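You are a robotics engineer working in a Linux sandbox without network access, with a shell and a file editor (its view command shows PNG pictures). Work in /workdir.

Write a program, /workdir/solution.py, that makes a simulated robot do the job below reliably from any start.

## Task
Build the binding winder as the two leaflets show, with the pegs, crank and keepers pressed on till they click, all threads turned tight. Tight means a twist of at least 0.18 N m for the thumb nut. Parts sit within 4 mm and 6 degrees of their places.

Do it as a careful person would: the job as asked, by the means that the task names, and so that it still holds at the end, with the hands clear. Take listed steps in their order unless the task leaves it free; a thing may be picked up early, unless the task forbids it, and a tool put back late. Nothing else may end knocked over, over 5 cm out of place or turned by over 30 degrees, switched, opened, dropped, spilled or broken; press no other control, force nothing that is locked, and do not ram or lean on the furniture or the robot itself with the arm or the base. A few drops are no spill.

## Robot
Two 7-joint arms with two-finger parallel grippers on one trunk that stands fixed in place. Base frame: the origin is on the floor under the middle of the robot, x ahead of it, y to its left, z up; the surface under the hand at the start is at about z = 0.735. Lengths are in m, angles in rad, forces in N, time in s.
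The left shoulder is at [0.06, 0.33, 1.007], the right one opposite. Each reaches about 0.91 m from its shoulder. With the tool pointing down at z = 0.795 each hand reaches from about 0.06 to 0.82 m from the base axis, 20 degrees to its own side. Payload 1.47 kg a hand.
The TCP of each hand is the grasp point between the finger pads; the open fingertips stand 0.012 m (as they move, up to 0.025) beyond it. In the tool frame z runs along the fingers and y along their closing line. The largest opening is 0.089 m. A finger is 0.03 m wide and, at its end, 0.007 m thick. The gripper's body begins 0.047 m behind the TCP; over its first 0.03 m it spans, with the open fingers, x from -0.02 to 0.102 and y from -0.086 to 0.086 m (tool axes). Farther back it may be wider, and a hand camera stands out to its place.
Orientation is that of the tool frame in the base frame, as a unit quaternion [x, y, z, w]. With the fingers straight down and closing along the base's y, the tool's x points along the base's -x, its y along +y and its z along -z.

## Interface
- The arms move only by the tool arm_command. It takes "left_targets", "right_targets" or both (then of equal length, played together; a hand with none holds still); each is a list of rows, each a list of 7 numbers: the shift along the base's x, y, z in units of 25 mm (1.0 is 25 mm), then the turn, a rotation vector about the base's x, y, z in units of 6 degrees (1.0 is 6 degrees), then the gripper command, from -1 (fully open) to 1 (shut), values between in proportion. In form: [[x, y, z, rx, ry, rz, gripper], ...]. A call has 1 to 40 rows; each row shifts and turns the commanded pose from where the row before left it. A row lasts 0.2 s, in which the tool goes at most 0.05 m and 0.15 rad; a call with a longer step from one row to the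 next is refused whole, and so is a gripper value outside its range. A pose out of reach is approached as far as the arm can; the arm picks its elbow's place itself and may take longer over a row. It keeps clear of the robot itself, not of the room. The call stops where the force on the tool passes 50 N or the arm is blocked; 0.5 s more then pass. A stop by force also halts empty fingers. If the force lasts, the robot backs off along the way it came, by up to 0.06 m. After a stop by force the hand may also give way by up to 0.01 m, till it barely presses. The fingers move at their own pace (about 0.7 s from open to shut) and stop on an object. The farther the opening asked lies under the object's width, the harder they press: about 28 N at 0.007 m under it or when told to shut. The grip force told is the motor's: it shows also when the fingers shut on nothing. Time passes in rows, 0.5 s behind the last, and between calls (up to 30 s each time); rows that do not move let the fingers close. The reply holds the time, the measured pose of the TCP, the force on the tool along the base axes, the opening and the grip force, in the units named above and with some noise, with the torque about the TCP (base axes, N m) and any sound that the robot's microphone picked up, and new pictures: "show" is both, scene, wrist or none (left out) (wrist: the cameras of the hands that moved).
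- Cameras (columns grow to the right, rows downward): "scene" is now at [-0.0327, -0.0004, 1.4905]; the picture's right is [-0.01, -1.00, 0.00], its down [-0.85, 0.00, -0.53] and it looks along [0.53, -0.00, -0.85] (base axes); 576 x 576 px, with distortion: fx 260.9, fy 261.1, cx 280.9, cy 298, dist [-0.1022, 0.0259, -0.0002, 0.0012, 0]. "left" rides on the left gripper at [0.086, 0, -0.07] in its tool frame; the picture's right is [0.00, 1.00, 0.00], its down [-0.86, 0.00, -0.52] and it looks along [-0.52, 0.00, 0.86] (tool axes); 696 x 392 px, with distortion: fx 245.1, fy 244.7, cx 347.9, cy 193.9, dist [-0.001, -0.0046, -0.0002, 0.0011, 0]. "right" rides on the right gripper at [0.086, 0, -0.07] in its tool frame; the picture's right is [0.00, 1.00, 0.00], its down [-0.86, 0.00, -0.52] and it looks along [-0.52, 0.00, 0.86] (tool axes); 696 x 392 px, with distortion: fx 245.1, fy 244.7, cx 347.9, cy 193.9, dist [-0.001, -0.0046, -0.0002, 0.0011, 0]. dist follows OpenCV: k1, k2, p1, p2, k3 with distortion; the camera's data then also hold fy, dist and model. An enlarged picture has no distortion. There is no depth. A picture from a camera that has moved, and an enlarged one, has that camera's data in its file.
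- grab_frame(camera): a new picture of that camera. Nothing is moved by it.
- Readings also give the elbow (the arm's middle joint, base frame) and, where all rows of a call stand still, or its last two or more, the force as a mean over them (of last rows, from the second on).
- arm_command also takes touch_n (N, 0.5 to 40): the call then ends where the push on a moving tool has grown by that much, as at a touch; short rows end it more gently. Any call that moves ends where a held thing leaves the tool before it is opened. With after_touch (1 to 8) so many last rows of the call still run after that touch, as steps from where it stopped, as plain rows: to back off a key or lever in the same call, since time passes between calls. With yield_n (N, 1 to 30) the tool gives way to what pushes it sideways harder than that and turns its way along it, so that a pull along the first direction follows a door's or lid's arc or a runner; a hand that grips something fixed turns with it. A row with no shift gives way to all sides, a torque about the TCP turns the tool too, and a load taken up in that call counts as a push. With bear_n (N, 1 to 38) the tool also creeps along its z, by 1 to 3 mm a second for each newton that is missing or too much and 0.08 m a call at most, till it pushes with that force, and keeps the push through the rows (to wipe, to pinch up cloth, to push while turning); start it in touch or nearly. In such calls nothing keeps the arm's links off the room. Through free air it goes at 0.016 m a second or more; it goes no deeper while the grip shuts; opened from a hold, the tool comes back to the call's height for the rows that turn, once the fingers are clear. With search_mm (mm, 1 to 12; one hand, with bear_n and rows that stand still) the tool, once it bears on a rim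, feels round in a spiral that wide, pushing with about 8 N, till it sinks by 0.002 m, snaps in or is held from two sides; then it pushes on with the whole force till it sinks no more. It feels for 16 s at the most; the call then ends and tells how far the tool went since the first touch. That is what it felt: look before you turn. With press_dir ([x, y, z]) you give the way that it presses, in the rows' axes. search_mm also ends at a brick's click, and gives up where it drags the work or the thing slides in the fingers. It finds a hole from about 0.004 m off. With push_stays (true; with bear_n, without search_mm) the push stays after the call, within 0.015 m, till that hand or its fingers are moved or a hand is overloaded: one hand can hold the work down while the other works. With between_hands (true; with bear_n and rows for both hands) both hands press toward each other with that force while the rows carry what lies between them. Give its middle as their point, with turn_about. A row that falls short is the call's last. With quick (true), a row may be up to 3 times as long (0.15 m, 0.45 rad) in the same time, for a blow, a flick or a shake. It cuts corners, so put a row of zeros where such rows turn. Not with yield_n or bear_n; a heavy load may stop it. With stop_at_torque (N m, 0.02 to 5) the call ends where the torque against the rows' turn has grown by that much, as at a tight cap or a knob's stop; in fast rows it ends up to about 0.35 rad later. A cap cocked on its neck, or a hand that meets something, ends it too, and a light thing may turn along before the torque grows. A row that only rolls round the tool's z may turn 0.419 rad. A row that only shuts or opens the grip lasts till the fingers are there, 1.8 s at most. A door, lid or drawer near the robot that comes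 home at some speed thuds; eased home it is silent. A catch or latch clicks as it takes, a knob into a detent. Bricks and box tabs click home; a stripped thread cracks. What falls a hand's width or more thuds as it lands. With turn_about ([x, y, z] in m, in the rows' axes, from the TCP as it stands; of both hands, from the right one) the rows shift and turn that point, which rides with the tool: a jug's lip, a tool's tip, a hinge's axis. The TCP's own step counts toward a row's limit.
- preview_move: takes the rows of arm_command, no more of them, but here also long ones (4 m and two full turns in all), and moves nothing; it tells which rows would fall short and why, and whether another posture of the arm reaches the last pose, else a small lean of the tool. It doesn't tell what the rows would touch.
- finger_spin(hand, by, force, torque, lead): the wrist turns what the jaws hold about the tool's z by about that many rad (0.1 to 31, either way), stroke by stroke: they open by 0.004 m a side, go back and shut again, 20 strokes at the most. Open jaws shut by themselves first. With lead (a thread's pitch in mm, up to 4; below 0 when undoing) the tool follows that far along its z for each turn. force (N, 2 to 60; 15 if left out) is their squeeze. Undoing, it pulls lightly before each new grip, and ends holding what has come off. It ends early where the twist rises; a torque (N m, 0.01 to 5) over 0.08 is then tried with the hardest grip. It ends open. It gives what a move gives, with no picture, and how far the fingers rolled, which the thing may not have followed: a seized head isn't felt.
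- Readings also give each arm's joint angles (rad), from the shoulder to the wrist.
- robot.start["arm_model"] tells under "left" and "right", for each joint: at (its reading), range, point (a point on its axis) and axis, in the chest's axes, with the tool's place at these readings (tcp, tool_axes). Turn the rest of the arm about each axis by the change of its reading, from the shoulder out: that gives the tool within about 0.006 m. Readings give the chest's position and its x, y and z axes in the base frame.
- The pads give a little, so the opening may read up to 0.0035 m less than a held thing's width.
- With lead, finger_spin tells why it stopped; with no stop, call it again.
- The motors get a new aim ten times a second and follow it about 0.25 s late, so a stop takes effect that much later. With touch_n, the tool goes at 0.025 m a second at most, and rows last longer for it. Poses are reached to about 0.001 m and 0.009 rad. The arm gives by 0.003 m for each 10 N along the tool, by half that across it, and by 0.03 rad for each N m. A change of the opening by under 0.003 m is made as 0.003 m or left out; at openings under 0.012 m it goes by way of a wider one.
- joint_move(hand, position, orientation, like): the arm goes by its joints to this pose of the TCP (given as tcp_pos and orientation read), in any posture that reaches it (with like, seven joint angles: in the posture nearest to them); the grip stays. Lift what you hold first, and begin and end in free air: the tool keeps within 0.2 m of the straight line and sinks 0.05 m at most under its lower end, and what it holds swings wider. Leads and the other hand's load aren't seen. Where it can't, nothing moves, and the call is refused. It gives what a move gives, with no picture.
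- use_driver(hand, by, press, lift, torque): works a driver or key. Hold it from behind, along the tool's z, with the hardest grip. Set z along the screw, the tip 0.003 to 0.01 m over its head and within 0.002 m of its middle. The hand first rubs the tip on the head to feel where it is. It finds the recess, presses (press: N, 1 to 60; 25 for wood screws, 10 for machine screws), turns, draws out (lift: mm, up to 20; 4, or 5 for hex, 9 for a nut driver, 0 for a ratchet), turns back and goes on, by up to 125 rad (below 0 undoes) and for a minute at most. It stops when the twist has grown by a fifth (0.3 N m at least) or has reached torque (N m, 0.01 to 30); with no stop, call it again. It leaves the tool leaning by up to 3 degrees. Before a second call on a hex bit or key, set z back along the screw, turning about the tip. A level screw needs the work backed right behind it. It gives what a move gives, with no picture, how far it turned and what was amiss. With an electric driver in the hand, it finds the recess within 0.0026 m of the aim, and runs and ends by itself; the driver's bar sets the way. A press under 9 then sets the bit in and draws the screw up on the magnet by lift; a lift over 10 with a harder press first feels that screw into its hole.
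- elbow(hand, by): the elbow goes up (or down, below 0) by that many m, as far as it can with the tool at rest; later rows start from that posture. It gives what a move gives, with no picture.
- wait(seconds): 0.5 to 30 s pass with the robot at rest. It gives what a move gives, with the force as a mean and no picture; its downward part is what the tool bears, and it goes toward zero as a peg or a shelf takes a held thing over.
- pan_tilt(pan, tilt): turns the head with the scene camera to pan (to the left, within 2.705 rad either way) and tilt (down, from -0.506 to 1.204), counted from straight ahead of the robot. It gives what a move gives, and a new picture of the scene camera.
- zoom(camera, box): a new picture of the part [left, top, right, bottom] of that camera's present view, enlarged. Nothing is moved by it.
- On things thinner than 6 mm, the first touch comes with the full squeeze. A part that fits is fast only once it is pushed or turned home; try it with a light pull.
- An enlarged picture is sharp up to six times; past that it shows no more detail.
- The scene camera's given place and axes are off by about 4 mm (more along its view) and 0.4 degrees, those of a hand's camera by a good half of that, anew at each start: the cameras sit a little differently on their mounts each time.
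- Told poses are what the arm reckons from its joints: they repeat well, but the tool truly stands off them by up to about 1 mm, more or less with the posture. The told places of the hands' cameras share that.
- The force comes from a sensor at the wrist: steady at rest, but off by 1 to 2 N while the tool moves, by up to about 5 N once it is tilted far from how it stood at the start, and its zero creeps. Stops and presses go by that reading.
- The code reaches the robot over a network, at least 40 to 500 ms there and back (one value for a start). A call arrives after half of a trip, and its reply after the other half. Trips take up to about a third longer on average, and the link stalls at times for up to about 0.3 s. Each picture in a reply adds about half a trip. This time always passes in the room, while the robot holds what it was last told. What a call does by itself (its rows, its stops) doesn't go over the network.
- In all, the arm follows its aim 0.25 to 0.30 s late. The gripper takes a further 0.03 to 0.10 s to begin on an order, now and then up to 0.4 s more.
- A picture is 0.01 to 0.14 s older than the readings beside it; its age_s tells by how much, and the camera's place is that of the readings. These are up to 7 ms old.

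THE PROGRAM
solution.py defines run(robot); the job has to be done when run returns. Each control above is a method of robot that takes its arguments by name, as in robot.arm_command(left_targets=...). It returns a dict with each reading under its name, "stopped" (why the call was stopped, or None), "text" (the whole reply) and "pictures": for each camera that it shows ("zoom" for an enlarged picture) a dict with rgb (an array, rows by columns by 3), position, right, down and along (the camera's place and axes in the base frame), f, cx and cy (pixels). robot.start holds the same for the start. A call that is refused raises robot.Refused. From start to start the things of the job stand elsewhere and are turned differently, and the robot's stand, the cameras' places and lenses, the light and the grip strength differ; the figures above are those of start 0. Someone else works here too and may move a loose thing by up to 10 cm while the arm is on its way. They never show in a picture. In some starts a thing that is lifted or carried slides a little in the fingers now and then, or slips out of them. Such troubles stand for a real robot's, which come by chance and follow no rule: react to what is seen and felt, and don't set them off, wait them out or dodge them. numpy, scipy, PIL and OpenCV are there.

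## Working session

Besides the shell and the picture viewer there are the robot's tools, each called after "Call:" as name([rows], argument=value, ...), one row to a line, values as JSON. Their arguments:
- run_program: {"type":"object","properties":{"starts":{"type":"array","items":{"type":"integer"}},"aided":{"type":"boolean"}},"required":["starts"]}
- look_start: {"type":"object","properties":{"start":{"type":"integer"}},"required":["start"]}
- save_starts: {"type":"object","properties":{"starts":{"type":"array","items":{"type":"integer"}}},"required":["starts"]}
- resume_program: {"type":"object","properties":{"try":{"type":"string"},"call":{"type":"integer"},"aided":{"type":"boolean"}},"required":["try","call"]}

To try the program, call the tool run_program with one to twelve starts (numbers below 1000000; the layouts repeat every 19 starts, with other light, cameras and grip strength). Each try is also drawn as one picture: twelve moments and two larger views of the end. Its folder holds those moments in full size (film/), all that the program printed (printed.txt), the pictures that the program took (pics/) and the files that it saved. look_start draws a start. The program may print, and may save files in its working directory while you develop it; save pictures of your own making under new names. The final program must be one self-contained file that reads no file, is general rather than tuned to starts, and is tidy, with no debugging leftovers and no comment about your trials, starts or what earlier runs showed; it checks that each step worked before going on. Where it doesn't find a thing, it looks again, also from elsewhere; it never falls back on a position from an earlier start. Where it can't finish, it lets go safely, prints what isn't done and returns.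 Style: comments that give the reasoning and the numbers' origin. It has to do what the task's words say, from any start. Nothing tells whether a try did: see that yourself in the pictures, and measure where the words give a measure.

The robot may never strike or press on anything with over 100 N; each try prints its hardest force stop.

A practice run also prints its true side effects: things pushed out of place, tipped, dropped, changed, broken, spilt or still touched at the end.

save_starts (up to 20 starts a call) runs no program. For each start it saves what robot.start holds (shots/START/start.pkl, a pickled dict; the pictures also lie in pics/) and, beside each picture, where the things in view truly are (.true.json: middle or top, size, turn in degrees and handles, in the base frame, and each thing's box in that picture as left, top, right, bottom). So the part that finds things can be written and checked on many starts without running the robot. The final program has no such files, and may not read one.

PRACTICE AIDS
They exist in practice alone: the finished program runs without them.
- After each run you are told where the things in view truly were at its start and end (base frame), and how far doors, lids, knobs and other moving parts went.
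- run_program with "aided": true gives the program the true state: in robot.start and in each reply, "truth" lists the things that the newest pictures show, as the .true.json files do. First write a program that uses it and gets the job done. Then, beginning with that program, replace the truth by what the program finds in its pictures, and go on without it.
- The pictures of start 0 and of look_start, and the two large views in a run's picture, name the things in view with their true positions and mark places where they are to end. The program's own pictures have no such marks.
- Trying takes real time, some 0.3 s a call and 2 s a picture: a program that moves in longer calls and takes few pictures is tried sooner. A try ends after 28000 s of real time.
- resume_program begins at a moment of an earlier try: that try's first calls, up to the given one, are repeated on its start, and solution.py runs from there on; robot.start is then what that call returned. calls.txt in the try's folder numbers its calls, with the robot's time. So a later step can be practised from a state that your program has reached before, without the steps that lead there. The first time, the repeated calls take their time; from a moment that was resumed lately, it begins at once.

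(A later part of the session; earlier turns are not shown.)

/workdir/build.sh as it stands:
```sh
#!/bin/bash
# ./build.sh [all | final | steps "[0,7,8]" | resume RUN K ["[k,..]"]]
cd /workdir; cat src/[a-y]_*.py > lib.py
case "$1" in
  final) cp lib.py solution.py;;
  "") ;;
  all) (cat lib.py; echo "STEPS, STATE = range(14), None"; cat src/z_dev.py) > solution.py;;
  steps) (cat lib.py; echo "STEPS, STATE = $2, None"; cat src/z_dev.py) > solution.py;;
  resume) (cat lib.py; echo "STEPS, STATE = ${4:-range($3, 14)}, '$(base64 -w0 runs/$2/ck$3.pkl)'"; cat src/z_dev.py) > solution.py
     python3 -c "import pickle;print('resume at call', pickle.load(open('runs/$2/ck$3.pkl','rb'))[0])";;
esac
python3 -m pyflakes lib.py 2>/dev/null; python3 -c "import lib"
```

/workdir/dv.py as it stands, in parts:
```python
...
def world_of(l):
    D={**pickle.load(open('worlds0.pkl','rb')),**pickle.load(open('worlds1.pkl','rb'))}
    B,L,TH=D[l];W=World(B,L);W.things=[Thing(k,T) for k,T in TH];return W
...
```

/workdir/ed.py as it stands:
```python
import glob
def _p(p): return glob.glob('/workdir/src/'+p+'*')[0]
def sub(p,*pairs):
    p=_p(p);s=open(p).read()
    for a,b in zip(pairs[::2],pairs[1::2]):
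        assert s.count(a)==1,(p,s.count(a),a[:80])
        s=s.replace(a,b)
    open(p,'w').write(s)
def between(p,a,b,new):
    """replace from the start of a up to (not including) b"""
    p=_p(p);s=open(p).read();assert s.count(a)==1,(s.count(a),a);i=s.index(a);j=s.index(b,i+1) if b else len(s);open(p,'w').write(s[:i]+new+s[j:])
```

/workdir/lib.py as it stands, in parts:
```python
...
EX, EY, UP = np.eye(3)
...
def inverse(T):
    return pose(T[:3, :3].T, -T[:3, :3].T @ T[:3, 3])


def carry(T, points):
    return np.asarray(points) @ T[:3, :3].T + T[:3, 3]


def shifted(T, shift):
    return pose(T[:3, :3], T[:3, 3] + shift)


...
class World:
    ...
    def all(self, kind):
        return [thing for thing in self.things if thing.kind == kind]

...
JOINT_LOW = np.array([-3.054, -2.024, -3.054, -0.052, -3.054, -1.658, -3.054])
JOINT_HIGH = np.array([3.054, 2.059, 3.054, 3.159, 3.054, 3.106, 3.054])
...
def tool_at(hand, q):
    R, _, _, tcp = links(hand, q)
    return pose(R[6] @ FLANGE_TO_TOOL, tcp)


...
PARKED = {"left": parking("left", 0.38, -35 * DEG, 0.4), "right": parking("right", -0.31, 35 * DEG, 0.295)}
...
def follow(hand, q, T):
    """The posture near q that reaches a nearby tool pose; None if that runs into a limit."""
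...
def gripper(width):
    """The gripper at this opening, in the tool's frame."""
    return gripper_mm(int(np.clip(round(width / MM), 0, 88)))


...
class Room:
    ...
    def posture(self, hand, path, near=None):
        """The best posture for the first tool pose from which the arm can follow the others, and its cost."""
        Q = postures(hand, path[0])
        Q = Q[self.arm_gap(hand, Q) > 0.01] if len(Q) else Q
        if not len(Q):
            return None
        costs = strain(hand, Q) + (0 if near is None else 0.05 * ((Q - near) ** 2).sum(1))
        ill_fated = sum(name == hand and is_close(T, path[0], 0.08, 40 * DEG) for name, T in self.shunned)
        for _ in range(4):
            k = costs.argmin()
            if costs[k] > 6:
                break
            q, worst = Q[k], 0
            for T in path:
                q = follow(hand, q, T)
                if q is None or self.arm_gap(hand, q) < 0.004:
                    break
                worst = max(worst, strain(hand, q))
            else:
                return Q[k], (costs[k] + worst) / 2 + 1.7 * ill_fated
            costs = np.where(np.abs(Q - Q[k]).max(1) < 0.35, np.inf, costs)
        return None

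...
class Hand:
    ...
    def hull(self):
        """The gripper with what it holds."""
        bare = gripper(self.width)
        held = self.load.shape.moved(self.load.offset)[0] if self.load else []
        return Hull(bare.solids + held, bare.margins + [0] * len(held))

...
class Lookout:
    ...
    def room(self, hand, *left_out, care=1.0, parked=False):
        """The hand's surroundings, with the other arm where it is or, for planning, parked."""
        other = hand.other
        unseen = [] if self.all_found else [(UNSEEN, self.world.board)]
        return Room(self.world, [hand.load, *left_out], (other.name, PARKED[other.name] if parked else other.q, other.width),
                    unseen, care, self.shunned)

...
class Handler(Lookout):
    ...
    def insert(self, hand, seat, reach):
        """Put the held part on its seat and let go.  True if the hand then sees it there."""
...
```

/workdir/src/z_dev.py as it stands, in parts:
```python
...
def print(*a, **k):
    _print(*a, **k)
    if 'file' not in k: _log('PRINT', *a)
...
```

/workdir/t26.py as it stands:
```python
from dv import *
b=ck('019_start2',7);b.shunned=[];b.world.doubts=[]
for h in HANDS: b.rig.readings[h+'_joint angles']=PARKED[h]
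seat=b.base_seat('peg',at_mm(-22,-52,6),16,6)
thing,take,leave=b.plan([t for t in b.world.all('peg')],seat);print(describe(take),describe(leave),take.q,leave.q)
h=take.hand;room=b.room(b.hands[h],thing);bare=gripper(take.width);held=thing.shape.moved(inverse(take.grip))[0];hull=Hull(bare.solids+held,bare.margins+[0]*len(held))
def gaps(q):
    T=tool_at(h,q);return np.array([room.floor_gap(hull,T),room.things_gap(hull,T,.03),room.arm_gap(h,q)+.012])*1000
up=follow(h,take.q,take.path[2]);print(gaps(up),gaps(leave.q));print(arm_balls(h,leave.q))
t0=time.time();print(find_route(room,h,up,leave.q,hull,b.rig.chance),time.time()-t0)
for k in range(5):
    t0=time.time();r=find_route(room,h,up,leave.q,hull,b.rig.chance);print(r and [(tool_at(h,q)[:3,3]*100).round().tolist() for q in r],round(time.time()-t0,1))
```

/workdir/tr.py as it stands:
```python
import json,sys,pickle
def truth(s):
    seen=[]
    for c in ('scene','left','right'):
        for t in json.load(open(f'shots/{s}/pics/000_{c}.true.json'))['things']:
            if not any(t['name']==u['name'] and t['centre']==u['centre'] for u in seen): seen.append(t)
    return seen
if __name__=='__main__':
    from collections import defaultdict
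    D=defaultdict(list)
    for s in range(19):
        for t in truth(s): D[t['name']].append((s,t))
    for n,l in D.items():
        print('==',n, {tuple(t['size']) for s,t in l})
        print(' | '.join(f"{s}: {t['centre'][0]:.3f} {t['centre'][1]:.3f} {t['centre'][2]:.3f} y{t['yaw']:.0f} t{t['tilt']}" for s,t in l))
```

```bash
cd /workdir && sed -i '/^for k in range(5)/,$d' t26.py && cat >> t26.py <<'EOF'
T=tool_at(h,leave.q);G=gripper(.012)
for z in (0,.02,.05,.07,.12,.16,.25):
    q=follow(h,leave.q,shifted(T,z*UP))
    if q is None: print(z,None);continue
    P=tool_at(h,q);print(z,q,gaps(q),(hull.gaps(carry(inverse(P),room.balls[:,:3]))-room.balls[:,3]).min())
rng=np.random.default_rng(0);n=0
for _ in range(200):
    q=up+(leave.q-up)*rng.random();q=np.clip(q+(PARKED[h]-q)*rng.random()**2+rng.normal(0,.3,7),JOINT_LOW+.2,JOINT_HIGH-.2);n+=gaps(q).min()>=30
print(n)
EOF
OMP_NUM_THREADS=1 python3 t26.py | tail -8
```

```text
0 [-0.86  0.69  1.37  2.76  2.51  0.71  2.71] [41.   15.39 38.35] 0.0957296753645253
0.02 [-0.96  0.67  1.51  2.77  2.54  0.65  2.75] [61.   23.11 30.75] 0.0821766439109038
0.05 [-1.12  0.67  1.71  2.78  2.58  0.56  2.8 ] [91.   30.   18.05] 0.07639152506309647
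0.07 [-1.2   0.7   1.83  2.77  2.62  0.49  2.8 ] [111.02  30.     7.15] 0.0957399964663133
0.12 [-1.33  0.77  2.05  2.72  2.72  0.32  2.81] [157.23  30.   -13.85] 0.07637137251196728
0.16 [-1.4   0.81  2.19  2.66  2.79  0.19  2.81] [197.21  30.   -22.94] 0.08217265420826016
0.25 [-1.47  0.82  2.4   2.48  2.93 -0.05  2.81] [287.21  30.   -25.24] 0.09866291012055801
95
```

```bash
cd /workdir && cat > /tmp/e1.py <<'EOF'
import sys;sys.path.insert(0,'/workdir')
from ed import *
sub('g_arm','''        """The best posture for the first tool pose from which the arm can follow the others, and its cost."""
''','''        """The best posture for the first tool pose from which the arm can rise and can follow the others, and its cost."""
''','''            for T in path:
                q = follow(hand, q, T)
''','''            for T in [shifted(path[0], 0.08 * UP), *path]:
                q = follow(hand, Q[k] if T is path[0] else q, T)
''')
EOF
python3 /tmp/e1.py && ./build.sh && (OMP_NUM_THREADS=1 timeout 540 python3 tp.py 0 1 2 4 5 6 7 8 > o1.txt 2>&1 &  OMP_NUM_THREADS=1 timeout 540 python3 tp.py 11 9 10 12 15 16 18 > o2.txt 2>&1; wait); cat o1.txt o2.txt | sed 's/ax:.*nu:/nu:/'; ./build.sh all
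```

```text
0 nu:l1.1 screw:r cr:l2.1 pe:l0.7>l1.9 pe:r4.2c0.4>r1.9 up:l0.1 up:l0.1 re:r1.4 ke:l0.5 ke:l0.3 59s
1 nu:r0.4 screw:r cr:l2.0 pe:r3.1 pe:l3.7 up:l0.3 up:l1.7 re:r1.6>r1.4 ke:l0.6 ke:l1.2 45s
2 nu:l0.8 screw:r cr:l2.0 pe:r2.9 pe:r0.5>l2.9 up:l0.1 up:l0.1 re:r2.2 ke:l0.2 ke:l0.4 51s
4 nu:l0.6 screw:r cr:l1.8 pe:l1.9 pe:l1.9>l2.0 up:l0.1 up:l0.2 re:l1.7 ke:l0.3 ke:l0.4 37s
5 nu:l0.7 screw:r cr:l1.7 pe:l2.1 pe:l2.1 up:l0.2 up:l0.1 re:r1.1>l0.3 ke:l0.2 ke:l0.4 42s
6 nu:l0.4 screw:r cr:l1.7 pe:r2.2 pe:l3.4 up:l0.1 up:l0.2 re:r1.3>l0.2 ke:l0.3 ke:l1.2 49s
7 nu:r0.7 screw:r cr:l1.6 pe:r2.8 pe:r0.7>l2.0 up:l0.6 up:l1.1>l1.3 re:r1.6 ke:l1.4[23s] ke:l0.4 49s
8 nu:l1.0 screw:r cr:l1.5 pe:l1.7 pe:r3.3>l1.9 up:l0.1 up:l0.3 re:r1.6 ke:l0.3 ke:l0.8 43s
11 nu:l0.7 screw:r cr:l1.6 pe:l2.0 pe:r1.3>l1.9 up:l0.3 up:l0.3 re:r2.1>l0.3 ke:l0.5 ke:l0.2 49s
9 nu:l0.4 screw:r cr:l1.2 pe:l1.8 pe:l1.9 up:l0.1 up:l0.3 re:l2.6 ke:l0.4 ke:l0.7 40s
10 nu:l0.6 screw:l cr:l3.5 pe:l1.8 pe:r3.9 up:l0.0 up:l0.1 re:r1.3>r0.2 ke:l0.3 ke:l0.3 45s
12 nu:l0.8 screw:r cr:l0.7>r1.4 pe:l2.2 pe:r1.9 up:l0.0 up:l0.1 re:r1.6 ke:l0.4 ke:l0.9>r0.4 74s
15 nu:l1.0 screw:l cr:l2.3 pe:r2.1 pe:l0.7>l2.0 up:l0.0 up:l0.1 re:r1.5 ke:l0.3[17s] ke:l0.3 53s
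16 nu:l1.6 screw:r cr:l3.6 pe:r3.1 pe:r2.2>r1.9 up:l0.3 up:l0.5 re:r1.6 ke:r0.8 ke:FAIL 42s
18 nu:l0.7 screw:r cr:l1.6 pe:r2.0 pe:r0.9>r1.9 up:l0.1 up:l0.2 re:r1.6 ke:l0.2 ke:l0.2 41s
```

```bash
cd /workdir && python3 -c "
from ed import *
sub('g_arm','shifted(path[0], 0.08 * UP)','shifted(path[0], 0.08 * self.care * UP)')" && ./build.sh all && OMP_NUM_THREADS=1 python3 tp.py -v 16 | grep -i "keeper\|ke:"; python3 -c "
from dv import *
print([(t.kind,(t.middle*1000).round()) for t in world_of(16).all('keeper')])"
```

```text
keeper r w44 tilt15 az101 c0.4 -> r w44 tilt15 az91 c0.4 short2 seat 6.7s
keeper r w20 tilt0 az16 c4.0 -> r w20 tilt30 az90 c0.4 stop 15.6s
keeper l w44 tilt30 az90 c0.5 -> l w44 tilt0 az-1 c0.5 seat 10.9s
16 ax:r0.6 ro:r0.8 di:r0.6 nu:l1.6 screw:r cr:l3.6 pe:r3.1 pe:r2.2>r1.9 up:l0.3 up:l0.5 re:r1.6 ke:r0.8 ke:r4.4c0.4[16s]>l1.0 60s
[('keeper', array([437., 177., 754.])), ('keeper', array([690., -33., 754.]))]
```

Call:
run_program(starts=[38,39,44,45,46,49,50,51,33,53,54,55], aided=true)

```text
start 38: the program ran to its end; ended at 1538 s after 669 calls; force stops 0; side effects: winder crank is still touched; picture: runs/022_start38/film.png
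truly, at the start (base frame, m): winder base middle [0.428, -0.008, 0.755], turned -89.0 degrees; forked upright middle [0.433, 0.302, 0.79], turned 48.0 degrees; forked upright middle [0.366, 0.176, 0.79], turned 169.0 degrees; reel axle middle [0.588, -0.231, 0.811], turned -82.0 degrees; binding roll middle [0.31, -0.2, 0.76], turned 142.0 degrees; reel disc middle [0.375, -0.38, 0.75], turned 143.0 degrees; fork keeper middle [0.56, 0.011, 0.754], turned -176.0 degrees; guide peg middle [0.596, 0.158, 0.75], turned -131.0 degrees; fork keeper middle [0.283, 0.298, 0.754], turned -27.0 degrees; guide peg middle [0.464, -0.333, 0.751], turned -25.0 degrees; thumb nut middle [0.477, 0.435, 0.741], turned -158.0 degrees; red crank middle [0.527, 0.196, 0.753], turned -135.0 degrees; winder project board middle [0.438, -0.008, 0.739], turned -89.0 degrees; spindle rest block middle [0.517, -0.246, 0.757], turned -89.0 degrees; leaflet middle [0.767, 0.128, 0.868], turned -84.0 degrees
truly, at the end (base frame, m): winder base middle [0.428, -0.008, 0.755], turned -89.0 degrees; forked upright middle [0.452, 0.037, 0.796], turned -89.0 degrees; forked upright middle [0.454, -0.053, 0.796], turned 91.0 degrees; reel axle middle [0.33, -0.309, 1.101], turned -58.0 degrees; binding roll middle [0.332, -0.308, 1.087], turned -58.0 degrees; reel disc middle [0.33, -0.311, 1.109], turned 153.0 degrees; fork keeper middle [0.56, 0.011, 0.754], turned -176.0 degrees; guide peg middle [0.376, 0.013, 0.782], turned 80.0 degrees; fork keeper middle [0.283, 0.298, 0.754], turned -27.0 degrees; guide peg middle [0.376, -0.031, 0.782], turned -114.0 degrees; thumb nut middle [0.328, -0.311, 1.122], turned 145.0 degrees; red crank middle [0.337, -0.305, 1.175], turned 36.0 degrees
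Trying again: the reel cannot be put on as it is held
Trying again: there is no place to put the reel down
Trying again: there is no place to put the reel down
Trying again: there is no place to put the reel down
Trying again: there is no place to put the reel down
Trying again: there is no place to put the reel down
Trying again: there is no place to put the reel down
Trying again: there is no place to put the reel down
Trying again: there is no place to put the reel down
Trying again: there is no place to put the reel down
Trying again: there is no place to put the reel down
Stopped, because the reel could not be put in its place. Not done: lay the reel into the forks, press the first keeper on, press the second keeper on.

start 39: the program ran to its end; ended at 3763 s after 1436 calls; force stops 0; side effects: none; picture: runs/022_start39/film.png
truly, at the start (base frame, m): winder base middle [0.661, -0.019, 0.755], turned -2.0 degrees; forked upright middle [0.746, 0.152, 0.75], turned -172.0 degrees; forked upright middle [0.38, 0.248, 0.79], turned 73.0 degrees; reel axle middle [0.417, -0.056, 0.811], turned 60.0 degrees; binding roll middle [0.46, -0.21, 0.76], turned -125.0 degrees; reel disc middle [0.42, -0.36, 0.75], turned 134.0 degrees; fork keeper middle [0.464, 0.229, 0.754], turned 41.0 degrees; guide peg middle [0.535, -0.132, 0.751], turned 164.0 degrees; fork keeper middle [0.403, 0.307, 0.754], turned -131.0 degrees; guide peg middle [0.67, -0.401, 0.742], turned -89.0 degrees; thumb nut middle [0.396, 0.1, 0.75], turned -42.0 degrees; red crank middle [0.684, 0.323, 0.753], turned -162.0 degrees; spindle rest block middle [0.605, -0.24, 0.757], turned -90.0 degrees; winder project board middle [0.53, 0.0, 0.739], turned -90.0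 degrees; reel leaflet middle [0.911, -0.388, 0.855], turned -82.0 degrees
truly, at the end (base frame, m): winder base middle [0.664, -0.02, 0.755], turned -3.0 degrees; forked upright middle [0.71, 0.003, 0.796], turned 177.0 degrees; forked upright middle [0.62, 0.007, 0.796], turned 177.0 degrees; reel axle middle [0.672, 0.004, 0.825], turned 87.0 degrees; binding roll middle [0.658, 0.006, 0.825], turned 87.0 degrees; reel disc middle [0.68, 0.005, 0.825], turned 87.0 degrees; fork keeper middle [0.71, 0.003, 0.844], turned -2.0 degrees; guide peg middle [0.639, -0.071, 0.781], turned 178.0 degrees; fork keeper middle [0.62, 0.007, 0.843], turned -3.0 degrees; guide peg middle [0.683, -0.073, 0.782], turned -122.0 degrees; thumb nut middle [0.692, 0.003, 0.825], turned 87.0 degrees; red crank middle [0.743, -0.004, 0.808], turned -93.0 degrees
Trying again: the right arm was stopped on its way: stopped (right hand): the held thing left the tool; the commanded pose is now the measured one
Trying again: the braking fingers do not find the disc
Trying again: the fingers did not close on the keeper as meant
Trying again: the keeper did not stay in its place
Trying again: the keeper is not where it was
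Trying again: the keeper is not where it was
Trying again: the keeper is not where it was
Trying again: the keeper is not where it was
Trying again: the keeper is not where it was
Trying again: the keeper is not where it was
Trying again: the keeper is not where it was
Trying again: no hand gets at the keeper
Trying again: no hand gets at the keeper
Trying again: no hand gets at the keeper
Stopped, because the keeper could not be put in its place. Not done: press the second keeper on.

start 44: the program ran to its end; ended at 1906 s after 802 calls; force stops 0; side effects: none; picture: runs/022_start44/film.png
truly, at the start (base frame, m): winder base middle [0.403, 0.135, 0.755], turned -12.0 degrees; forked upright middle [0.26, 0.388, 0.79], turned 127.0 degrees; forked upright middle [0.272, 0.116, 0.79], turned 162.0 degrees; reel axle middle [0.511, -0.149, 0.811], turned -20.0 degrees; binding roll middle [0.463, -0.253, 0.756], turned 3.0 degrees; reel disc middle [0.268, -0.114, 0.75], turned -52.0 degrees; fork keeper middle [0.394, 0.32, 0.754], turned -70.0 degrees; guide peg middle [0.237, 0.179, 0.751], turned 134.0 degrees; fork keeper middle [0.541, 0.2, 0.754], turned -100.0 degrees; guide peg middle [0.58, -0.02, 0.742], turned -155.0 degrees; thumb nut middle [0.425, 0.583, 0.741], turned 29.0 degrees; red crank middle [0.403, 0.434, 0.753], turned -92.0 degrees; spindle rest block middle [0.455, -0.09, 0.757], turned -90.0 degrees; winder project board middle [0.38, 0.15, 0.739], turned -90.0 degrees; leaflet middle [0.72, 0.197, 0.868], turned -82.0 degrees; reel leaflet middle [0.71, -0.257, 0.855], turned -88.0 degrees
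truly, at the end (base frame, m): winder base middle [0.402, 0.136, 0.755], turned -12.0 degrees; forked upright middle [0.452, 0.151, 0.796], turned 168.0 degrees; forked upright middle [0.364, 0.17, 0.796], turned 168.0 degrees; reel axle middle [0.414, 0.159, 0.825], turned 78.0 degrees; binding roll middle [0.401, 0.163, 0.825], turned 78.0 degrees; reel disc middle [0.422, 0.157, 0.825], turned 74.0 degrees; fork keeper middle [0.452, 0.151, 0.843], turned 169.0 degrees; guide peg middle [0.413, 0.081, 0.782], turned -148.0 degrees; fork keeper middle [0.364, 0.17, 0.843], turned -12.0 degrees; guide peg middle [0.37, 0.09, 0.781], turned 70.0 degrees; thumb nut middle [0.435, 0.155, 0.825], turned 78.0 degrees; red crank middle [0.485, 0.145, 0.807], turned 78.0 degrees
Trying again: the fingers did not close on the disc as meant
The binding winder is built.

start 45: the program ran to its end; ended at 1126 s after 684 calls; force stops 0; side effects: winder crank is still touched; picture: runs/022_start45/film.png
truly, at the start (base frame, m): winder base middle [0.638, 0.052, 0.755], turned 165.0 degrees; forked upright middle [0.754, 0.259, 0.745], turned -39.0 degrees; forked upright middle [0.541, 0.416, 0.781], turned -102.0 degrees; reel axle middle [0.661, -0.237, 0.811], turned -103.0 degrees; binding roll middle [0.504, -0.413, 0.751], turned -132.0 degrees; reel disc middle [0.4, -0.159, 0.75], turned -113.0 degrees; fork keeper middle [0.417, -0.058, 0.754], turned -59.0 degrees; guide peg middle [0.517, -0.251, 0.751], turned -74.0 degrees; fork keeper middle [0.575, 0.202, 0.754], turned 42.0 degrees; guide peg middle [0.694, -0.34, 0.751], turned -107.0 degrees; thumb nut middle [0.405, 0.169, 0.75], turned -150.0 degrees; red crank middle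 [0.437, 0.308, 0.753], turned -5.0 degrees; winder project board middle [0.534, 0.009, 0.739], turned -89.0 degrees; spindle rest block middle [0.613, -0.23, 0.757], turned -89.0 degrees
truly, at the end (base frame, m): winder base middle [0.648, 0.06, 0.755], turned 171.0 degrees; forked upright middle [0.6, 0.043, 0.796], turned -9.0 degrees; forked upright middle [0.689, 0.028, 0.796], turned 171.0 degrees; reel axle middle [0.338, -0.304, 1.104], turned -120.0 degrees; binding roll middle [0.341, -0.301, 1.09], turned -163.0 degrees; reel disc middle [0.336, -0.304, 1.112], turned 59.0 degrees; fork keeper middle [0.417, -0.058, 0.754], turned -59.0 degrees; guide peg middle [0.634, 0.115, 0.782], turned 180.0 degrees; fork keeper middle [0.575, 0.202, 0.754], turned 42.0 degrees; guide peg middle [0.678, 0.109, 0.782], turned 161.0 degrees; thumb nut middle [0.333, -0.307, 1.124], turned -179.0 degrees; red crank middle [0.333, -0.305, 1.178], turned 44.0 degrees
Trying again: the base is not where it was
Trying again: there is no place to put the reel down
Trying again: there is no place to put the reel down
Trying again: there is no place to put the reel down
Trying again: there is no place to put the reel down
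Trying again: there is no place to put the reel down
Trying again: there is no place to put the reel down
Trying again: there is no place to put the reel down
Trying again: there is no place to put the reel down
Trying again: there is no place to put the reel down
Trying again: there is no place to put the reel down
Stopped, because the reel could not be put in its place. Not done: lay the reel into the forks, press the first keeper on, press the second keeper on.

start 46: the program ran to its end; ended at 2006 s after 849 calls; force stops 0; side effects: winder crank is still touched; picture: runs/022_start46/film.png
truly, at the start (base frame, m): winder base middle [0.487, 0.208, 0.755], turned -117.0 degrees; forked upright middle [0.541, 0.402, 0.79], turned -31.0 degrees; forked upright middle [0.694, 0.187, 0.79], turned -32.0 degrees; reel axle middle [0.677, -0.216, 0.811], turned 91.0 degrees; binding roll middle [0.501, -0.029, 0.76], turned 110.0 degrees; reel disc middle [0.455, -0.193, 0.75], turned 5.0 degrees; fork keeper middle [0.409, 0.062, 0.754], turned 28.0 degrees; guide peg middle [0.378, -0.123, 0.751], turned -37.0 degrees; fork keeper middle [0.691, 0.382, 0.754], turned -99.0 degrees; guide peg middle [0.725, 0.014, 0.742], turned -145.0 degrees; thumb nut middle [0.687, 0.555, 0.741], turned -53.0 degrees; red crank middle [0.536, 0.534, 0.75], turned 44.0 degrees; spindle rest block middle [0.605, -0.09, 0.757], turned -90.0 degrees; winder project board middle [0.53, 0.15, 0.739], turned -90.0 degrees
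truly, at the end (base frame, m): winder base middle [0.487, 0.208, 0.755], turned -117.0 degrees; forked upright middle [0.53, 0.237, 0.796], turned -116.0 degrees; forked upright middle [0.489, 0.157, 0.796], turned 63.0 degrees; reel axle middle [0.331, -0.31, 1.101], turned 83.0 degrees; binding roll middle [0.332, -0.308, 1.087], turned 131.0 degrees; reel disc middle [0.33, -0.311, 1.109], turned -80.0 degrees; fork keeper middle [0.409, 0.062, 0.754], turned 28.0 degrees; guide peg middle [0.451, 0.251, 0.782], turned 131.0 degrees; fork keeper middle [0.691, 0.382, 0.754], turned -99.0 degrees; guide peg middle [0.431, 0.212, 0.782], turned 3.0 degrees; thumb nut middle [0.329, -0.311, 1.122], turned 178.0 degrees; red crank middle [0.336, -0.302, 1.174], turned 45.0 degrees
Trying again: no way was found for the left arm
Trying again: the fingers did not close on the peg as meant
Trying again: the fingers met something short of the peg
Trying again: the fingers met something short of the peg
Trying again: the fingers met something short of the peg
Trying again: the fingers met something short of the peg
Trying again: the fingers met something short of the peg
Trying again: the fingers met something short of the peg
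Trying again: the reel cannot be put on as it is held
Trying again: there is no place to put the reel down
Trying again: there is no place to put the reel down
Trying again: there is no place to put the reel down
Trying again: there is no place to put the reel down
Trying again: there is no place to put the reel down
Trying again: there is no place to put the reel down
Trying again: there is no place to put the reel down
Trying again: there is no place to put the reel down
Trying again: there is no place to put the reel down
Trying again: there is no place to put the reel down
Stopped, because the reel could not be put in its place. Not done: lay the reel into the forks, press the first keeper on, press the second keeper on.

start 49: the program ran to its end; ended at 1220 s after 723 calls; force stops 0; side effects: none; picture: runs/022_start49/film.png
truly, at the start (base frame, m): winder base middle [0.638, 0.263, 0.755], turned 132.0 degrees; forked upright middle [0.651, 0.531, 0.79], turned 160.0 degrees; forked upright middle [0.597, 0.467, 0.79], turned 57.0 degrees; reel axle middle [0.685, -0.026, 0.811], turned 79.0 degrees; binding roll middle [0.387, -0.025, 0.76], turned -176.0 degrees; reel disc middle [0.493, -0.151, 0.75], turned -179.0 degrees; fork keeper middle [0.383, 0.293, 0.754], turned -144.0 degrees; guide peg middle [0.386, 0.208, 0.751], turned -161.0 degrees; fork keeper middle [0.424, 0.369, 0.754], turned -113.0 degrees; guide peg middle [0.678, -0.144, 0.751], turned -113.0 degrees; thumb nut middle [0.493, 0.527, 0.75], turned 37.0 degrees; red crank middle [0.496, 0.407, 0.753], turned 92.0 degrees; winder project board middle [0.54, 0.192, 0.739], turned -89.0 degrees; spindle rest block middle [0.617, -0.047, 0.757], turned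 -89.0 degrees
truly, at the end (base frame, m): winder base middle [0.638, 0.263, 0.755], turned 132.0 degrees; forked upright middle [0.589, 0.279, 0.796], turned 133.0 degrees; forked upright middle [0.65, 0.213, 0.796], turned 132.0 degrees; reel axle middle [0.614, 0.251, 0.825], turned -138.0 degrees; binding roll middle [0.623, 0.24, 0.825], turned -138.0 degrees; reel disc middle [0.608, 0.257, 0.825], turned -138.0 degrees; fork keeper middle [0.589, 0.279, 0.843], turned 133.0 degrees; guide peg middle [0.691, 0.282, 0.782], turned -163.0 degrees; fork keeper middle [0.65, 0.213, 0.843], turned -48.0 degrees; guide peg middle [0.661, 0.314, 0.782], turned -159.0 degrees; thumb nut middle [0.6, 0.267, 0.825], turned 42.0 degrees; red crank middle [0.566, 0.304, 0.807], turned -137.0 degrees
Trying again: no way was found for the left arm
The binding winder is built.

start 50: the program ran to its end; ended at 1078 s after 650 calls; force stops 0; side effects: winder crank is still touched; picture: runs/022_start50/film.png
truly, at the start (base frame, m): winder base middle [0.404, 0.061, 0.755], turned -109.0 degrees; forked upright middle [0.56, 0.311, 0.79], turned 52.0 degrees; forked upright middle [0.449, 0.308, 0.79], turned -39.0 degrees; reel axle middle [0.581, -0.179, 0.811], turned -156.0 degrees; binding roll middle [0.372, -0.157, 0.76], turned -75.0 degrees; reel disc middle [0.369, -0.303, 0.75], turned 165.0 degrees; fork keeper middle [0.614, 0.379, 0.746], turned 122.0 degrees; guide peg middle [0.421, -0.092, 0.751], turned -48.0 degrees; fork keeper middle [0.293, 0.396, 0.754], turned 28.0 degrees; guide peg middle [0.553, -0.028, 0.751], turned 58.0 degrees; thumb nut middle [0.398, 0.476, 0.741], turned 62.0 degrees; red crank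 middle [0.602, 0.249, 0.753], turned 102.0 degrees; spindle rest block middle [0.505, -0.19, 0.757], turned -90.0 degrees; winder project board middle [0.43, 0.05, 0.739], turned -90.0 degrees; leaflet middle [0.815, 0.089, 0.868], turned -104.0 degrees
truly, at the end (base frame, m): winder base middle [0.404, 0.089, 0.755], turned -106.0 degrees; forked upright middle [0.417, 0.039, 0.796], turned 74.0 degrees; forked upright middle [0.441, 0.125, 0.796], turned -106.0 degrees; reel axle middle [0.324, -0.314, 1.122], turned -143.0 degrees; binding roll middle [0.33, -0.31, 1.11], turned 84.0 degrees; reel disc middle [0.321, -0.317, 1.129], turned -62.0 degrees; fork keeper middle [0.614, 0.379, 0.746], turned 122.0 degrees; guide peg middle [0.36, 0.124, 0.782], turned -119.0 degrees; fork keeper middle [0.293, 0.396, 0.754], turned 28.0 degrees; guide peg middle [0.348, 0.082, 0.782], turned -58.0 degrees; thumb nut middle [0.316, -0.32, 1.14], turned -94.0 degrees; red crank middle [0.306, -0.327, 1.192], turned 35.0 degrees
Trying again: the reel has slipped
Trying again: the reel cannot be put on as it is held
Trying again: there is no place to put the reel down
Trying again: there is no place to put the reel down
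Trying again: there is no place to put the reel down
Trying again: there is no place to put the reel down
Trying again: there is no place to put the reel down
Trying again: there is no place to put the reel down
Trying again: there is no place to put the reel down
Trying again: there is no place to put the reel down
Trying again: there is no place to put the reel down
Stopped, because the reel could not be put in its place. Not done: lay the reel into the forks, press the first keeper on, press the second keeper on.

start 51: the program did not end by itself; ended at 47 s after 37 calls; force stops 0; side effects: none; picture: runs/022_start51/film.png
truly, at the start (base frame, m): winder base middle [0.496, 0.125, 0.755], turned 135.0 degrees; forked upright middle [0.326, 0.341, 0.79], turned 75.0 degrees; forked upright middle [0.592, 0.307, 0.79], turned 2.0 degrees; reel axle middle [0.499, -0.302, 0.802], turned -5.0 degrees; binding roll middle [0.365, -0.071, 0.76], turned 162.0 degrees; reel disc middle [0.344, -0.226, 0.75], turned 6.0 degrees; fork keeper middle [0.349, 0.539, 0.745], turned 69.0 degrees; guide peg middle [0.628, -0.132, 0.751], turned -56.0 degrees; fork keeper middle [0.39, 0.285, 0.754], turned 95.0 degrees; guide peg middle [0.347, -0.146, 0.751], turned -176.0 degrees; thumb nut middle [0.345, 0.455, 0.75], turned -158.0 degrees; red crank middle [0.472, 0.445, 0.753], turned 148.0 degrees; spindle rest block middle [0.555, -0.14, 0.757], turned -90.0 degrees; winder project board middle [0.48, 0.1, 0.739], turned -90.0 degrees; leaflet middle [0.831, 0.212, 0.868], turned -94.0 degrees
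truly, at the end (base frame, m): winder base middle [0.496, 0.125, 0.755], turned 135.0 degrees; forked upright middle [0.326, 0.341, 0.79], turned 75.0 degrees; forked upright middle [0.592, 0.307, 0.79], turned 2.0 degrees; reel axle middle [0.499, -0.302, 0.802], turned -5.0 degrees; binding roll middle [0.365, -0.071, 0.76], turned 162.0 degrees; reel disc middle [0.344, -0.226, 0.75], turned 6.0 degrees; fork keeper middle [0.349, 0.539, 0.745], turned 69.0 degrees; guide peg middle [0.628, -0.132, 0.751], turned -56.0 degrees; fork keeper middle [0.39, 0.285, 0.754], turned 95.0 degrees; guide peg middle [0.347, -0.146, 0.751], turned -176.0 degrees; thumb nut middle [0.345, 0.455, 0.75], turned -158.0 degrees; red crank middle [0.472, 0.445, 0.753], turned 148.0 degrees

start 33: the program ran to its end; ended at 1897 s after 912 calls; force stops 0; side effects: none; picture: runs/022_start33/film.png
truly, at the start (base frame, m): winder base middle [0.47, 0.15, 0.755], turned -90.0 degrees; forked upright middle [0.702, 0.483, 0.757], turned 88.0 degrees; forked upright middle [0.699, 0.301, 0.745], turned -39.0 degrees; reel axle middle [0.632, 0.034, 0.811], turned 72.0 degrees; binding roll middle [0.35, 0.01, 0.76], turned -83.0 degrees; reel disc middle [0.349, -0.146, 0.75], turned 93.0 degrees; fork keeper middle [0.345, 0.246, 0.754], turned 66.0 degrees; guide peg middle [0.635, 0.18, 0.751], turned -4.0 degrees; fork keeper middle [0.446, 0.416, 0.754], turned 77.0 degrees; guide peg middle [0.453, -0.077, 0.751], turned 77.0 degrees; thumb nut middle [0.515, 0.383, 0.75], turned -137.0 degrees; red crank middle [0.658, 0.419, 0.75], turned 29.0 degrees; spindle rest block middle [0.555, -0.09, 0.757], turned -90.0 degrees; winder project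 board middle [0.48, 0.15, 0.739], turned -90.0 degrees; leaflet middle [0.832, 0.22, 0.868], turned -99.0 degrees; reel leaflet middle [0.779, -0.229, 0.855], turned -90.0 degrees
truly, at the end (base frame, m): winder base middle [0.47, 0.151, 0.755], turned -90.0 degrees; forked upright middle [0.495, 0.105, 0.796], turned 90.0 degrees; forked upright middle [0.495, 0.196, 0.796], turned -90.0 degrees; reel axle middle [0.494, 0.143, 0.825], turned 0.0 degrees; binding roll middle [0.494, 0.157, 0.824], turned 180.0 degrees; reel disc middle [0.494, 0.135, 0.824], turned 0.0 degrees; fork keeper middle [0.495, 0.196, 0.843], turned 90.0 degrees; guide peg middle [0.418, 0.172, 0.782], turned 52.0 degrees; fork keeper middle [0.495, 0.105, 0.843], turned 90.0 degrees; guide peg middle [0.418, 0.129, 0.782], turned -109.0 degrees; thumb nut middle [0.494, 0.122, 0.825], turned 180.0 degrees; red crank middle [0.493, 0.071, 0.807], turned 180.0 degrees
Trying again: the crank did not stay in its place
Trying again: the right hand was stopped: stopped in row 3 (right hand): the held thing left the tool; the commanded pose is now the measured one
Trying again: the left arm was stopped on its way: stopped (left hand): the held thing left the tool; the commanded pose is now the measured one
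Trying again: the left arm was stopped on its way: stopped (left hand): the held thing left the tool; the commanded pose is now the measured one
The binding winder is built.

start 53: the program ran to its end; ended at 1109 s after 668 calls; force stops 0; side effects: winder crank is still touched; picture: runs/022_start53/film.png
truly, at the start (base frame, m): winder base middle [0.423, 0.105, 0.755], turned -90.0 degrees; forked upright middle [0.446, 0.271, 0.79], turned 49.0 degrees; forked upright middle [0.314, 0.325, 0.79], turned 56.0 degrees; reel axle middle [0.432, -0.264, 0.811], turned -77.0 degrees; binding roll middle [0.596, 0.056, 0.76], turned -17.0 degrees; reel disc middle [0.292, -0.198, 0.75], turned 11.0 degrees; fork keeper middle [0.377, -0.061, 0.754], turned 23.0 degrees; guide peg middle [0.354, 0.253, 0.751], turned -53.0 degrees; fork keeper middle [0.32, 0.188, 0.754], turned 171.0 degrees; guide peg middle [0.508, -0.324, 0.742], turned -107.0 degrees; thumb nut middle [0.606, 0.295, 0.749], turned -39.0 degrees; red crank middle [0.609, 0.24, 0.749], turned 172.0 degrees; winder project board middle [0.433, 0.105, 0.739], turned -90.0 degrees; spindle rest block middle [0.508, -0.135, 0.757], turned -90.0 degrees; reel leaflet middle [0.783, -0.295, 0.855], turned -88.0 degrees; leaflet middle [0.796, 0.123, 0.868], turned -87.0 degrees
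truly, at the end (base frame, m): winder base middle [0.423, 0.105, 0.755], turned -90.0 degrees; forked upright middle [0.448, 0.15, 0.796], turned 90.0 degrees; forked upright middle [0.448, 0.06, 0.796], turned -90.0 degrees; reel axle middle [0.332, -0.308, 1.101], turned -4.0 degrees; binding roll middle [0.333, -0.307, 1.087], turned -24.0 degrees; reel disc middle [0.331, -0.309, 1.109], turned -50.0 degrees; fork keeper middle [0.377, -0.061, 0.754], turned 23.0 degrees; guide peg middle [0.371, 0.083, 0.782], turned -138.0 degrees; fork keeper middle [0.321, 0.188, 0.754], turned 171.0 degrees; guide peg middle [0.371, 0.127, 0.782], turned -179.0 degrees; thumb nut middle [0.329, -0.31, 1.122], turned -122.0 degrees; red crank middle [0.338, -0.307, 1.175], turned 26.0 degrees
Trying again: the fingers did not close on the peg as meant
Trying again: the reel cannot be put on as it is held
Trying again: there is no place to put the reel down
Trying again: there is no place to put the reel down
Trying again: there is no place to put the reel down
Trying again: there is no place to put the reel down
Trying again: there is no place to put the reel down
Trying again: there is no place to put the reel down
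Trying again: there is no place to put the reel down
Trying again: there is no place to put the reel down
Trying again: there is no place to put the reel down
Trying again: there is no place to put the reel down
Stopped, because the reel could not be put in its place. Not done: lay the reel into the forks, press the first keeper on, press the second keeper on.

start 54: the program ran to its end; ended at 1792 s after 810 calls; force stops 0; side effects: none; picture: runs/022_start54/film.png
truly, at the start (base frame, m): winder base middle [0.577, -0.006, 0.755], turned -89.0 degrees; forked upright middle [0.644, 0.415, 0.781], turned 87.0 degrees; forked upright middle [0.622, 0.141, 0.79], turned 104.0 degrees; reel axle middle [0.758, -0.309, 0.811], turned -28.0 degrees; binding roll middle [0.544, -0.144, 0.76], turned 102.0 degrees; reel disc middle [0.471, -0.329, 0.75], turned -152.0 degrees; fork keeper middle [0.69, -0.033, 0.754], turned -134.0 degrees; guide peg middle [0.507, -0.237, 0.751], turned 161.0 degrees; fork keeper middle [0.436, 0.176, 0.754], turned -80.0 degrees; guide peg middle [0.613, -0.347, 0.751], turned -91.0 degrees; thumb nut middle [0.754, 0.288, 0.749], turned -57.0 degrees; red crank middle [0.719, 0.152, 0.753], turned -171.0 degrees; winder project board middle [0.587, -0.006, 0.739], turned -89.0 degrees
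truly, at the end (base frame, m): winder base middle [0.577, -0.007, 0.755], turned -89.0 degrees; forked upright middle [0.601, 0.038, 0.796], turned 91.0 degrees; forked upright middle [0.603, -0.051, 0.796], turned 91.0 degrees; reel axle middle [0.602, -0.013, 0.825], turned -179.0 degrees; binding roll middle [0.602, 0.001, 0.824], turned 1.0 degrees; reel disc middle [0.602, -0.021, 0.824], turned 1.0 degrees; fork keeper middle [0.601, 0.038, 0.843], turned 91.0 degrees; guide peg middle [0.525, 0.014, 0.782], turned 148.0 degrees; fork keeper middle [0.603, -0.052, 0.843], turned -88.0 degrees; guide peg middle [0.526, -0.03, 0.782], turned -88.0 degrees; thumb nut middle [0.602, -0.034, 0.825], turned -179.0 degrees; red crank middle [0.606, -0.085, 0.807], turned 1.0 degrees
Trying again: the disc stuck 63 mm short of its place
Trying again: the disc stuck 63 mm short of its place
Trying again: the nut stuck 41 mm short of its place
The binding winder is built.

start 55: the program ran to its end; ended at 1404 s after 709 calls; force stops 0; side effects: none; picture: runs/022_start55/film.png
truly, at the start (base frame, m): winder base middle [0.497, 0.0, 0.755], turned 5.0 degrees; forked upright middle [0.277, 0.298, 0.79], turned 95.0 degrees; forked upright middle [0.282, 0.009, 0.79], turned 65.0 degrees; reel axle middle [0.535, -0.406, 0.802], turned 86.0 degrees; binding roll middle [0.349, 0.134, 0.76], turned -170.0 degrees; reel disc middle [0.308, -0.338, 0.75], turned -150.0 degrees; fork keeper middle [0.353, 0.374, 0.754], turned -71.0 degrees; guide peg middle [0.63, -0.165, 0.742], turned -154.0 degrees; fork keeper middle [0.27, 0.084, 0.754], turned 83.0 degrees; guide peg middle [0.578, -0.122, 0.751], turned 70.0 degrees; thumb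 nut middle [0.434, 0.348, 0.75], turned 122.0 degrees; red crank middle [0.544, 0.228, 0.753], turned 49.0 degrees; spindle rest block middle [0.505, -0.24, 0.757], turned -90.0 degrees; winder project board middle [0.43, 0.0, 0.739], turned -90.0 degrees; leaflet middle [0.776, 0.08, 0.868], turned -89.0 degrees; reel leaflet middle [0.754, -0.406, 0.855], turned -89.0 degrees
truly, at the end (base frame, m): winder base middle [0.496, -0.001, 0.755], turned 4.0 degrees; forked upright middle [0.449, 0.021, 0.796], turned 5.0 degrees; reel axle middle [0.501, 0.025, 0.825], turned 94.0 degrees; binding roll middle [0.487, 0.024, 0.825], turned -86.0 degrees; reel disc middle [0.509, 0.025, 0.825], turned -86.0 degrees; fork keeper middle [0.449, 0.021, 0.843], turned -175.0 degrees; guide peg middle [0.478, -0.054, 0.782], turned 3.0 degrees; fork keeper middle [0.539, 0.028, 0.843], turned 5.0 degrees; guide peg middle [0.521, -0.051, 0.782], turned 57.0 degrees; thumb nut middle [0.521, 0.026, 0.825], turned -86.0 degrees; red crank middle [0.572, 0.03, 0.807], turned 94.0 degrees
The binding winder is built.
```

```bash
cd /workdir
tail -5 runs/022_start51/log.txt | cut -c1-200; cat runs/022_start51/printed.txt | tail; ls runs/022_start51; for s in 38 46 53 45 50; do echo == $s; awk '/STEP 11/{f=1} f' runs/022_start$s/log.txt | grep -v "    \. \|^ *[0-9]* *[0-9.]*       " | head -9 | cut -c1-230; done; grep -c leant runs/022*/log.txt | tr '\n' ' '; grep -c REFUSED runs/022*/log.txt | cut -d: -f2 | tr '\n' ' '
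```

```text
  30   44.2 CALIBRATE_HEAD
  31   46.4    . j r 0  [ 329.7 -310.6 1180.4] F [-0.2, -0.2, -0.5] Tz 0.0 w 88.9 dq 0.01
  37   46.4 TAKE_STOCK
  37   46.4  M2 refind base True share 0.88 moved [0. 0. 0.] turn [0. 0. 0.]  2s | truth off [0.1 0.5 0.2] tilt 0.1/0 yaw 135.4/135.0
  37   46.4  M3 refind block True share 0.86 moved [-0.  0.  0.] turn [ 0. -0.  0.]  3s 
calls.txt
ck0.pkl
film
film.png
log.txt
pics
printed.txt
rec.pkl
solution.py
== 38
 552 1218.3 STEP 11 lay the reel into the forks real 2200
 552 1218.3 PLAN M75 reel r w22 tilt14 az57 c0.0 short0 open38 care1 -> r w22 tilt76 az91 c1.3 short0 open38 care1 seat 2s real 2201
 552 1218.3 TAKE reel
 558 1232.8  M76 measure_flat block  share 0.82 moved [-0.   0.   0.1] turn [-0.2 -0.  -0.1]  0s | truth off [-0.4  0.3  0.3] tilt 0.5/0 yaw 91.0/-89.0
 558 1232.8  M77 measure_standing reel True share 0.69 moved [ 3.5 -3.6  0.5] turn [ 2.9 -1.2  0.4] seat off [-0.9 -0.4 -0.8] 7s | truth off [ 0.2 -0.2 -0.5] tilt 0.4/0 yaw 69.1/-26.0
 565 1254.2 INSERT reel
 577 1271.7  M78 measure_load reel  share 0.73 moved [-20.9  -0.8   2. ] turn [ -1.  -23.1   0.6]  3s | truth off [-0.5  1.9 -2.2] tilt 67.5/68 yaw -87.3/180.0
 577 1271.7  M79 measure_flat base  share 0.75 moved [ 0.3  0.1 -0. ] turn [ 0.2 -0.8  0.1]  1s | truth off [ 1.2  0.5 -0.2] tilt 0.2/0 yaw -88.7/-89.0
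 577 1271.7 PRINT Trying again: the reel cannot be put on as it is held
== 46
 728 1670.7 STEP 11 lay the reel into the forks real 3004
 728 1670.7 PLAN M123 reel r w22 tilt14 az41 c0.1 short0 open38 care1 -> r w22 tilt75 az63 c1.6 short0 open38 care1 seat 2s real 3007
 728 1670.7 TAKE reel
 733 1679.8  M124 measure_flat block  share 0.78 moved [-0.7 -0.2  0.5] turn [-0.   0.3 -0.1]  0s | truth off [-1.1 -0.5  0.6] tilt 0.4/0 yaw 89.9/-90.0
 733 1679.8  M125 measure_standing reel True share 0.64 moved [ 4.  -4.2 -0.1] turn [3.7 0.2 0.8] seat off [-2.3  0.3 -1.1] 8s | truth off [-0.6 -0.3 -0.5] tilt 1.5/0 yaw 56.4/94.0
 742 1704.4 INSERT reel
 743 1704.4 REFUSED joint_move joint_move was refused: it found no way there; nothing moved [0.248, 0.307, 0.138, 1.754, 0.115, 0.89, 2.47] [0.424, 0.228, 0.156, 2.293, -0.743, -0.779, 0.396]
 745 1709.0 REFUSED joint_move joint_move was refused: it found no way there; nothing moved [0.183, -0.264, 0.211, 2.136, -0.182, 0.148, 1.717] [0.424, 0.228, 0.156, 2.293, -0.743, -0.779, 0.396]
 757 1725.6  M126 measure_load reel  share 0.75 moved [-20.7  -1.    2.3] turn [ -2.8 -21.6   8.9]  3s | truth off [ 1.3  0.7 -3.1] tilt 68.2/68 yaw -93.4/-46.0
== 53
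 554  928.7 STEP 11 lay the reel into the forks real 1829
 554  928.7 PLAN M78 reel r w22 tilt15 az8 c0.1 short0 open38 care1 -> r w22 tilt75 az90 c1.4 short0 open38 care1 seat 2s real 1831
 554  928.7 TAKE reel
 560  943.3  M79 measure_flat block  share 0.81 moved [0.3 0.8 0.4] turn [-0.2  0.1  0. ]  0s | truth off [0.5 0.2 0.5] tilt 0.3/0 yaw 88.6/-91.0
 560  943.3  M80 measure_standing reel True share 0.64 moved [ 1.2 -0.4  0.6] turn [0.1 1.4 0.4] seat off [ 0.1  0.3 -0.9] 5s | truth off [ 0.2  0.7 -0.4] tilt 0.8/0 yaw 9.2/-20.0
 566  958.1 INSERT reel
 576  967.3  M81 measure_load reel  share 0.69 moved [-20.4   0.5   2. ] turn [ -0.8 -22.7   2.6]  2s | truth off [ 0.8  1.  -2.3] tilt 67.4/67 yaw -82.7/-152.0
 576  967.3  M82 measure_flat base  share 0.76 moved [ 0.5  0.1 -0.4] turn [-0.1  0.2  0.2]  1s | truth off [ 0.4 -0.2 -0.3] tilt 0.3/0 yaw -89.9/-90.0
 576  967.3 PRINT Trying again: the reel cannot be put on as it is held
== 45
 565  935.8 STEP 11 lay the reel into the forks real 1760
 565  935.8 PLAN M77 reel r w22 tilt14 az48 c0.1 short0 open38 care1 -> r w22 tilt75 az-15 c1.6 short0 open38 care1 seat 4s real 1764
 565  935.8 TAKE reel
 572  947.4  M78 measure_flat block  share 0.87 moved [ 0.2  0.2 -0.2] turn [-0.1 -0.  -0.1]  0s | truth off [0.2 0.4 0.3] tilt 0.1/0 yaw 91.0/-89.0
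 572  947.4  M79 measure_standing reel True share 0.78 moved [ 0.1 -0.   0.1] turn [ 0.1 -0.1 -0.9] seat off [-0.2 -0.2 -0.9] 5s | truth off [ 0.6  0.7 -0.6] tilt 0.5/0 yaw 47.6/-117.0
 581  964.9 INSERT reel
 592  976.0  M80 measure_load reel  share 0.78 moved [-26.5   0.8  -1.1] turn [ -1.5 -31.9   8.6]  2s | truth off [ 1.1 -1.3 -1.2] tilt 58.0/58 yaw -179.4/24.0
 592  976.0  M81 measure_flat base raised share -0.19 moved [0. 0. 0.] turn [0. 0. 0.]  1s | truth off [-9.4 -7.9 -0.2] tilt 0.1/0 yaw 164.7/171.0
 592  976.0 PRINT Trying again: the base is not where it was
== 50
 525  890.3 STEP 11 lay the reel into the forks real 1746
 525  890.3 PLAN M72 reel r w22 tilt15 az43 c0.0 short0 open38 care1 -> r w22 tilt75 az72 c1.5 short0 open38 care1 seat 1s real 1747
 525  890.3 TAKE reel
 530  898.5  M73 measure_flat block  share 0.85 moved [-0.2  0.1 -0.2] turn [ 0.  0. -0.]  0s | truth off [-1.1 -0.7  0.3] tilt 0.1/0 yaw 89.9/-90.0
 530  898.5  M74 measure_standing reel True share 0.73 moved [ 6.4  6.1 -0.6] turn [-0.3  6.7  0.3] seat off [-1.   0.5 -1. ] 10s | truth off [-0.3 -0.2 -1.1] tilt 6.5/6 yaw 43.2/-135.0
 539  916.1 INSERT reel
 541  919.3 REFUSED joint_move joint_move was refused: it found no way there; nothing moved [0.175, -0.017, 0.024, 2.358, -0.754, -0.105, 1.719] [-0.667, -0.002, 0.81, 2.58, -1.306, -1.108, 0.557]
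 546  931.1 PRINT Trying again: the reel has slipped
 547  932.8 TAKE_STOCK
runs/022_start33/log.txt:0 runs/022_start38/log.txt:0 runs/022_start39/log.txt:0 runs/022_start44/log.txt:0 runs/022_start45/log.txt:0 runs/022_start46/log.txt:0 runs/022_start49/log.txt:0 runs/022_start50/log.txt:0 runs/022_start51/log.txt:0 runs/022_start53/log.txt:0 runs/022_start54/log.txt:0 runs/022_start55/log.txt:0 4 3 0 0 7 2 7 1 0 0 0 1 
```

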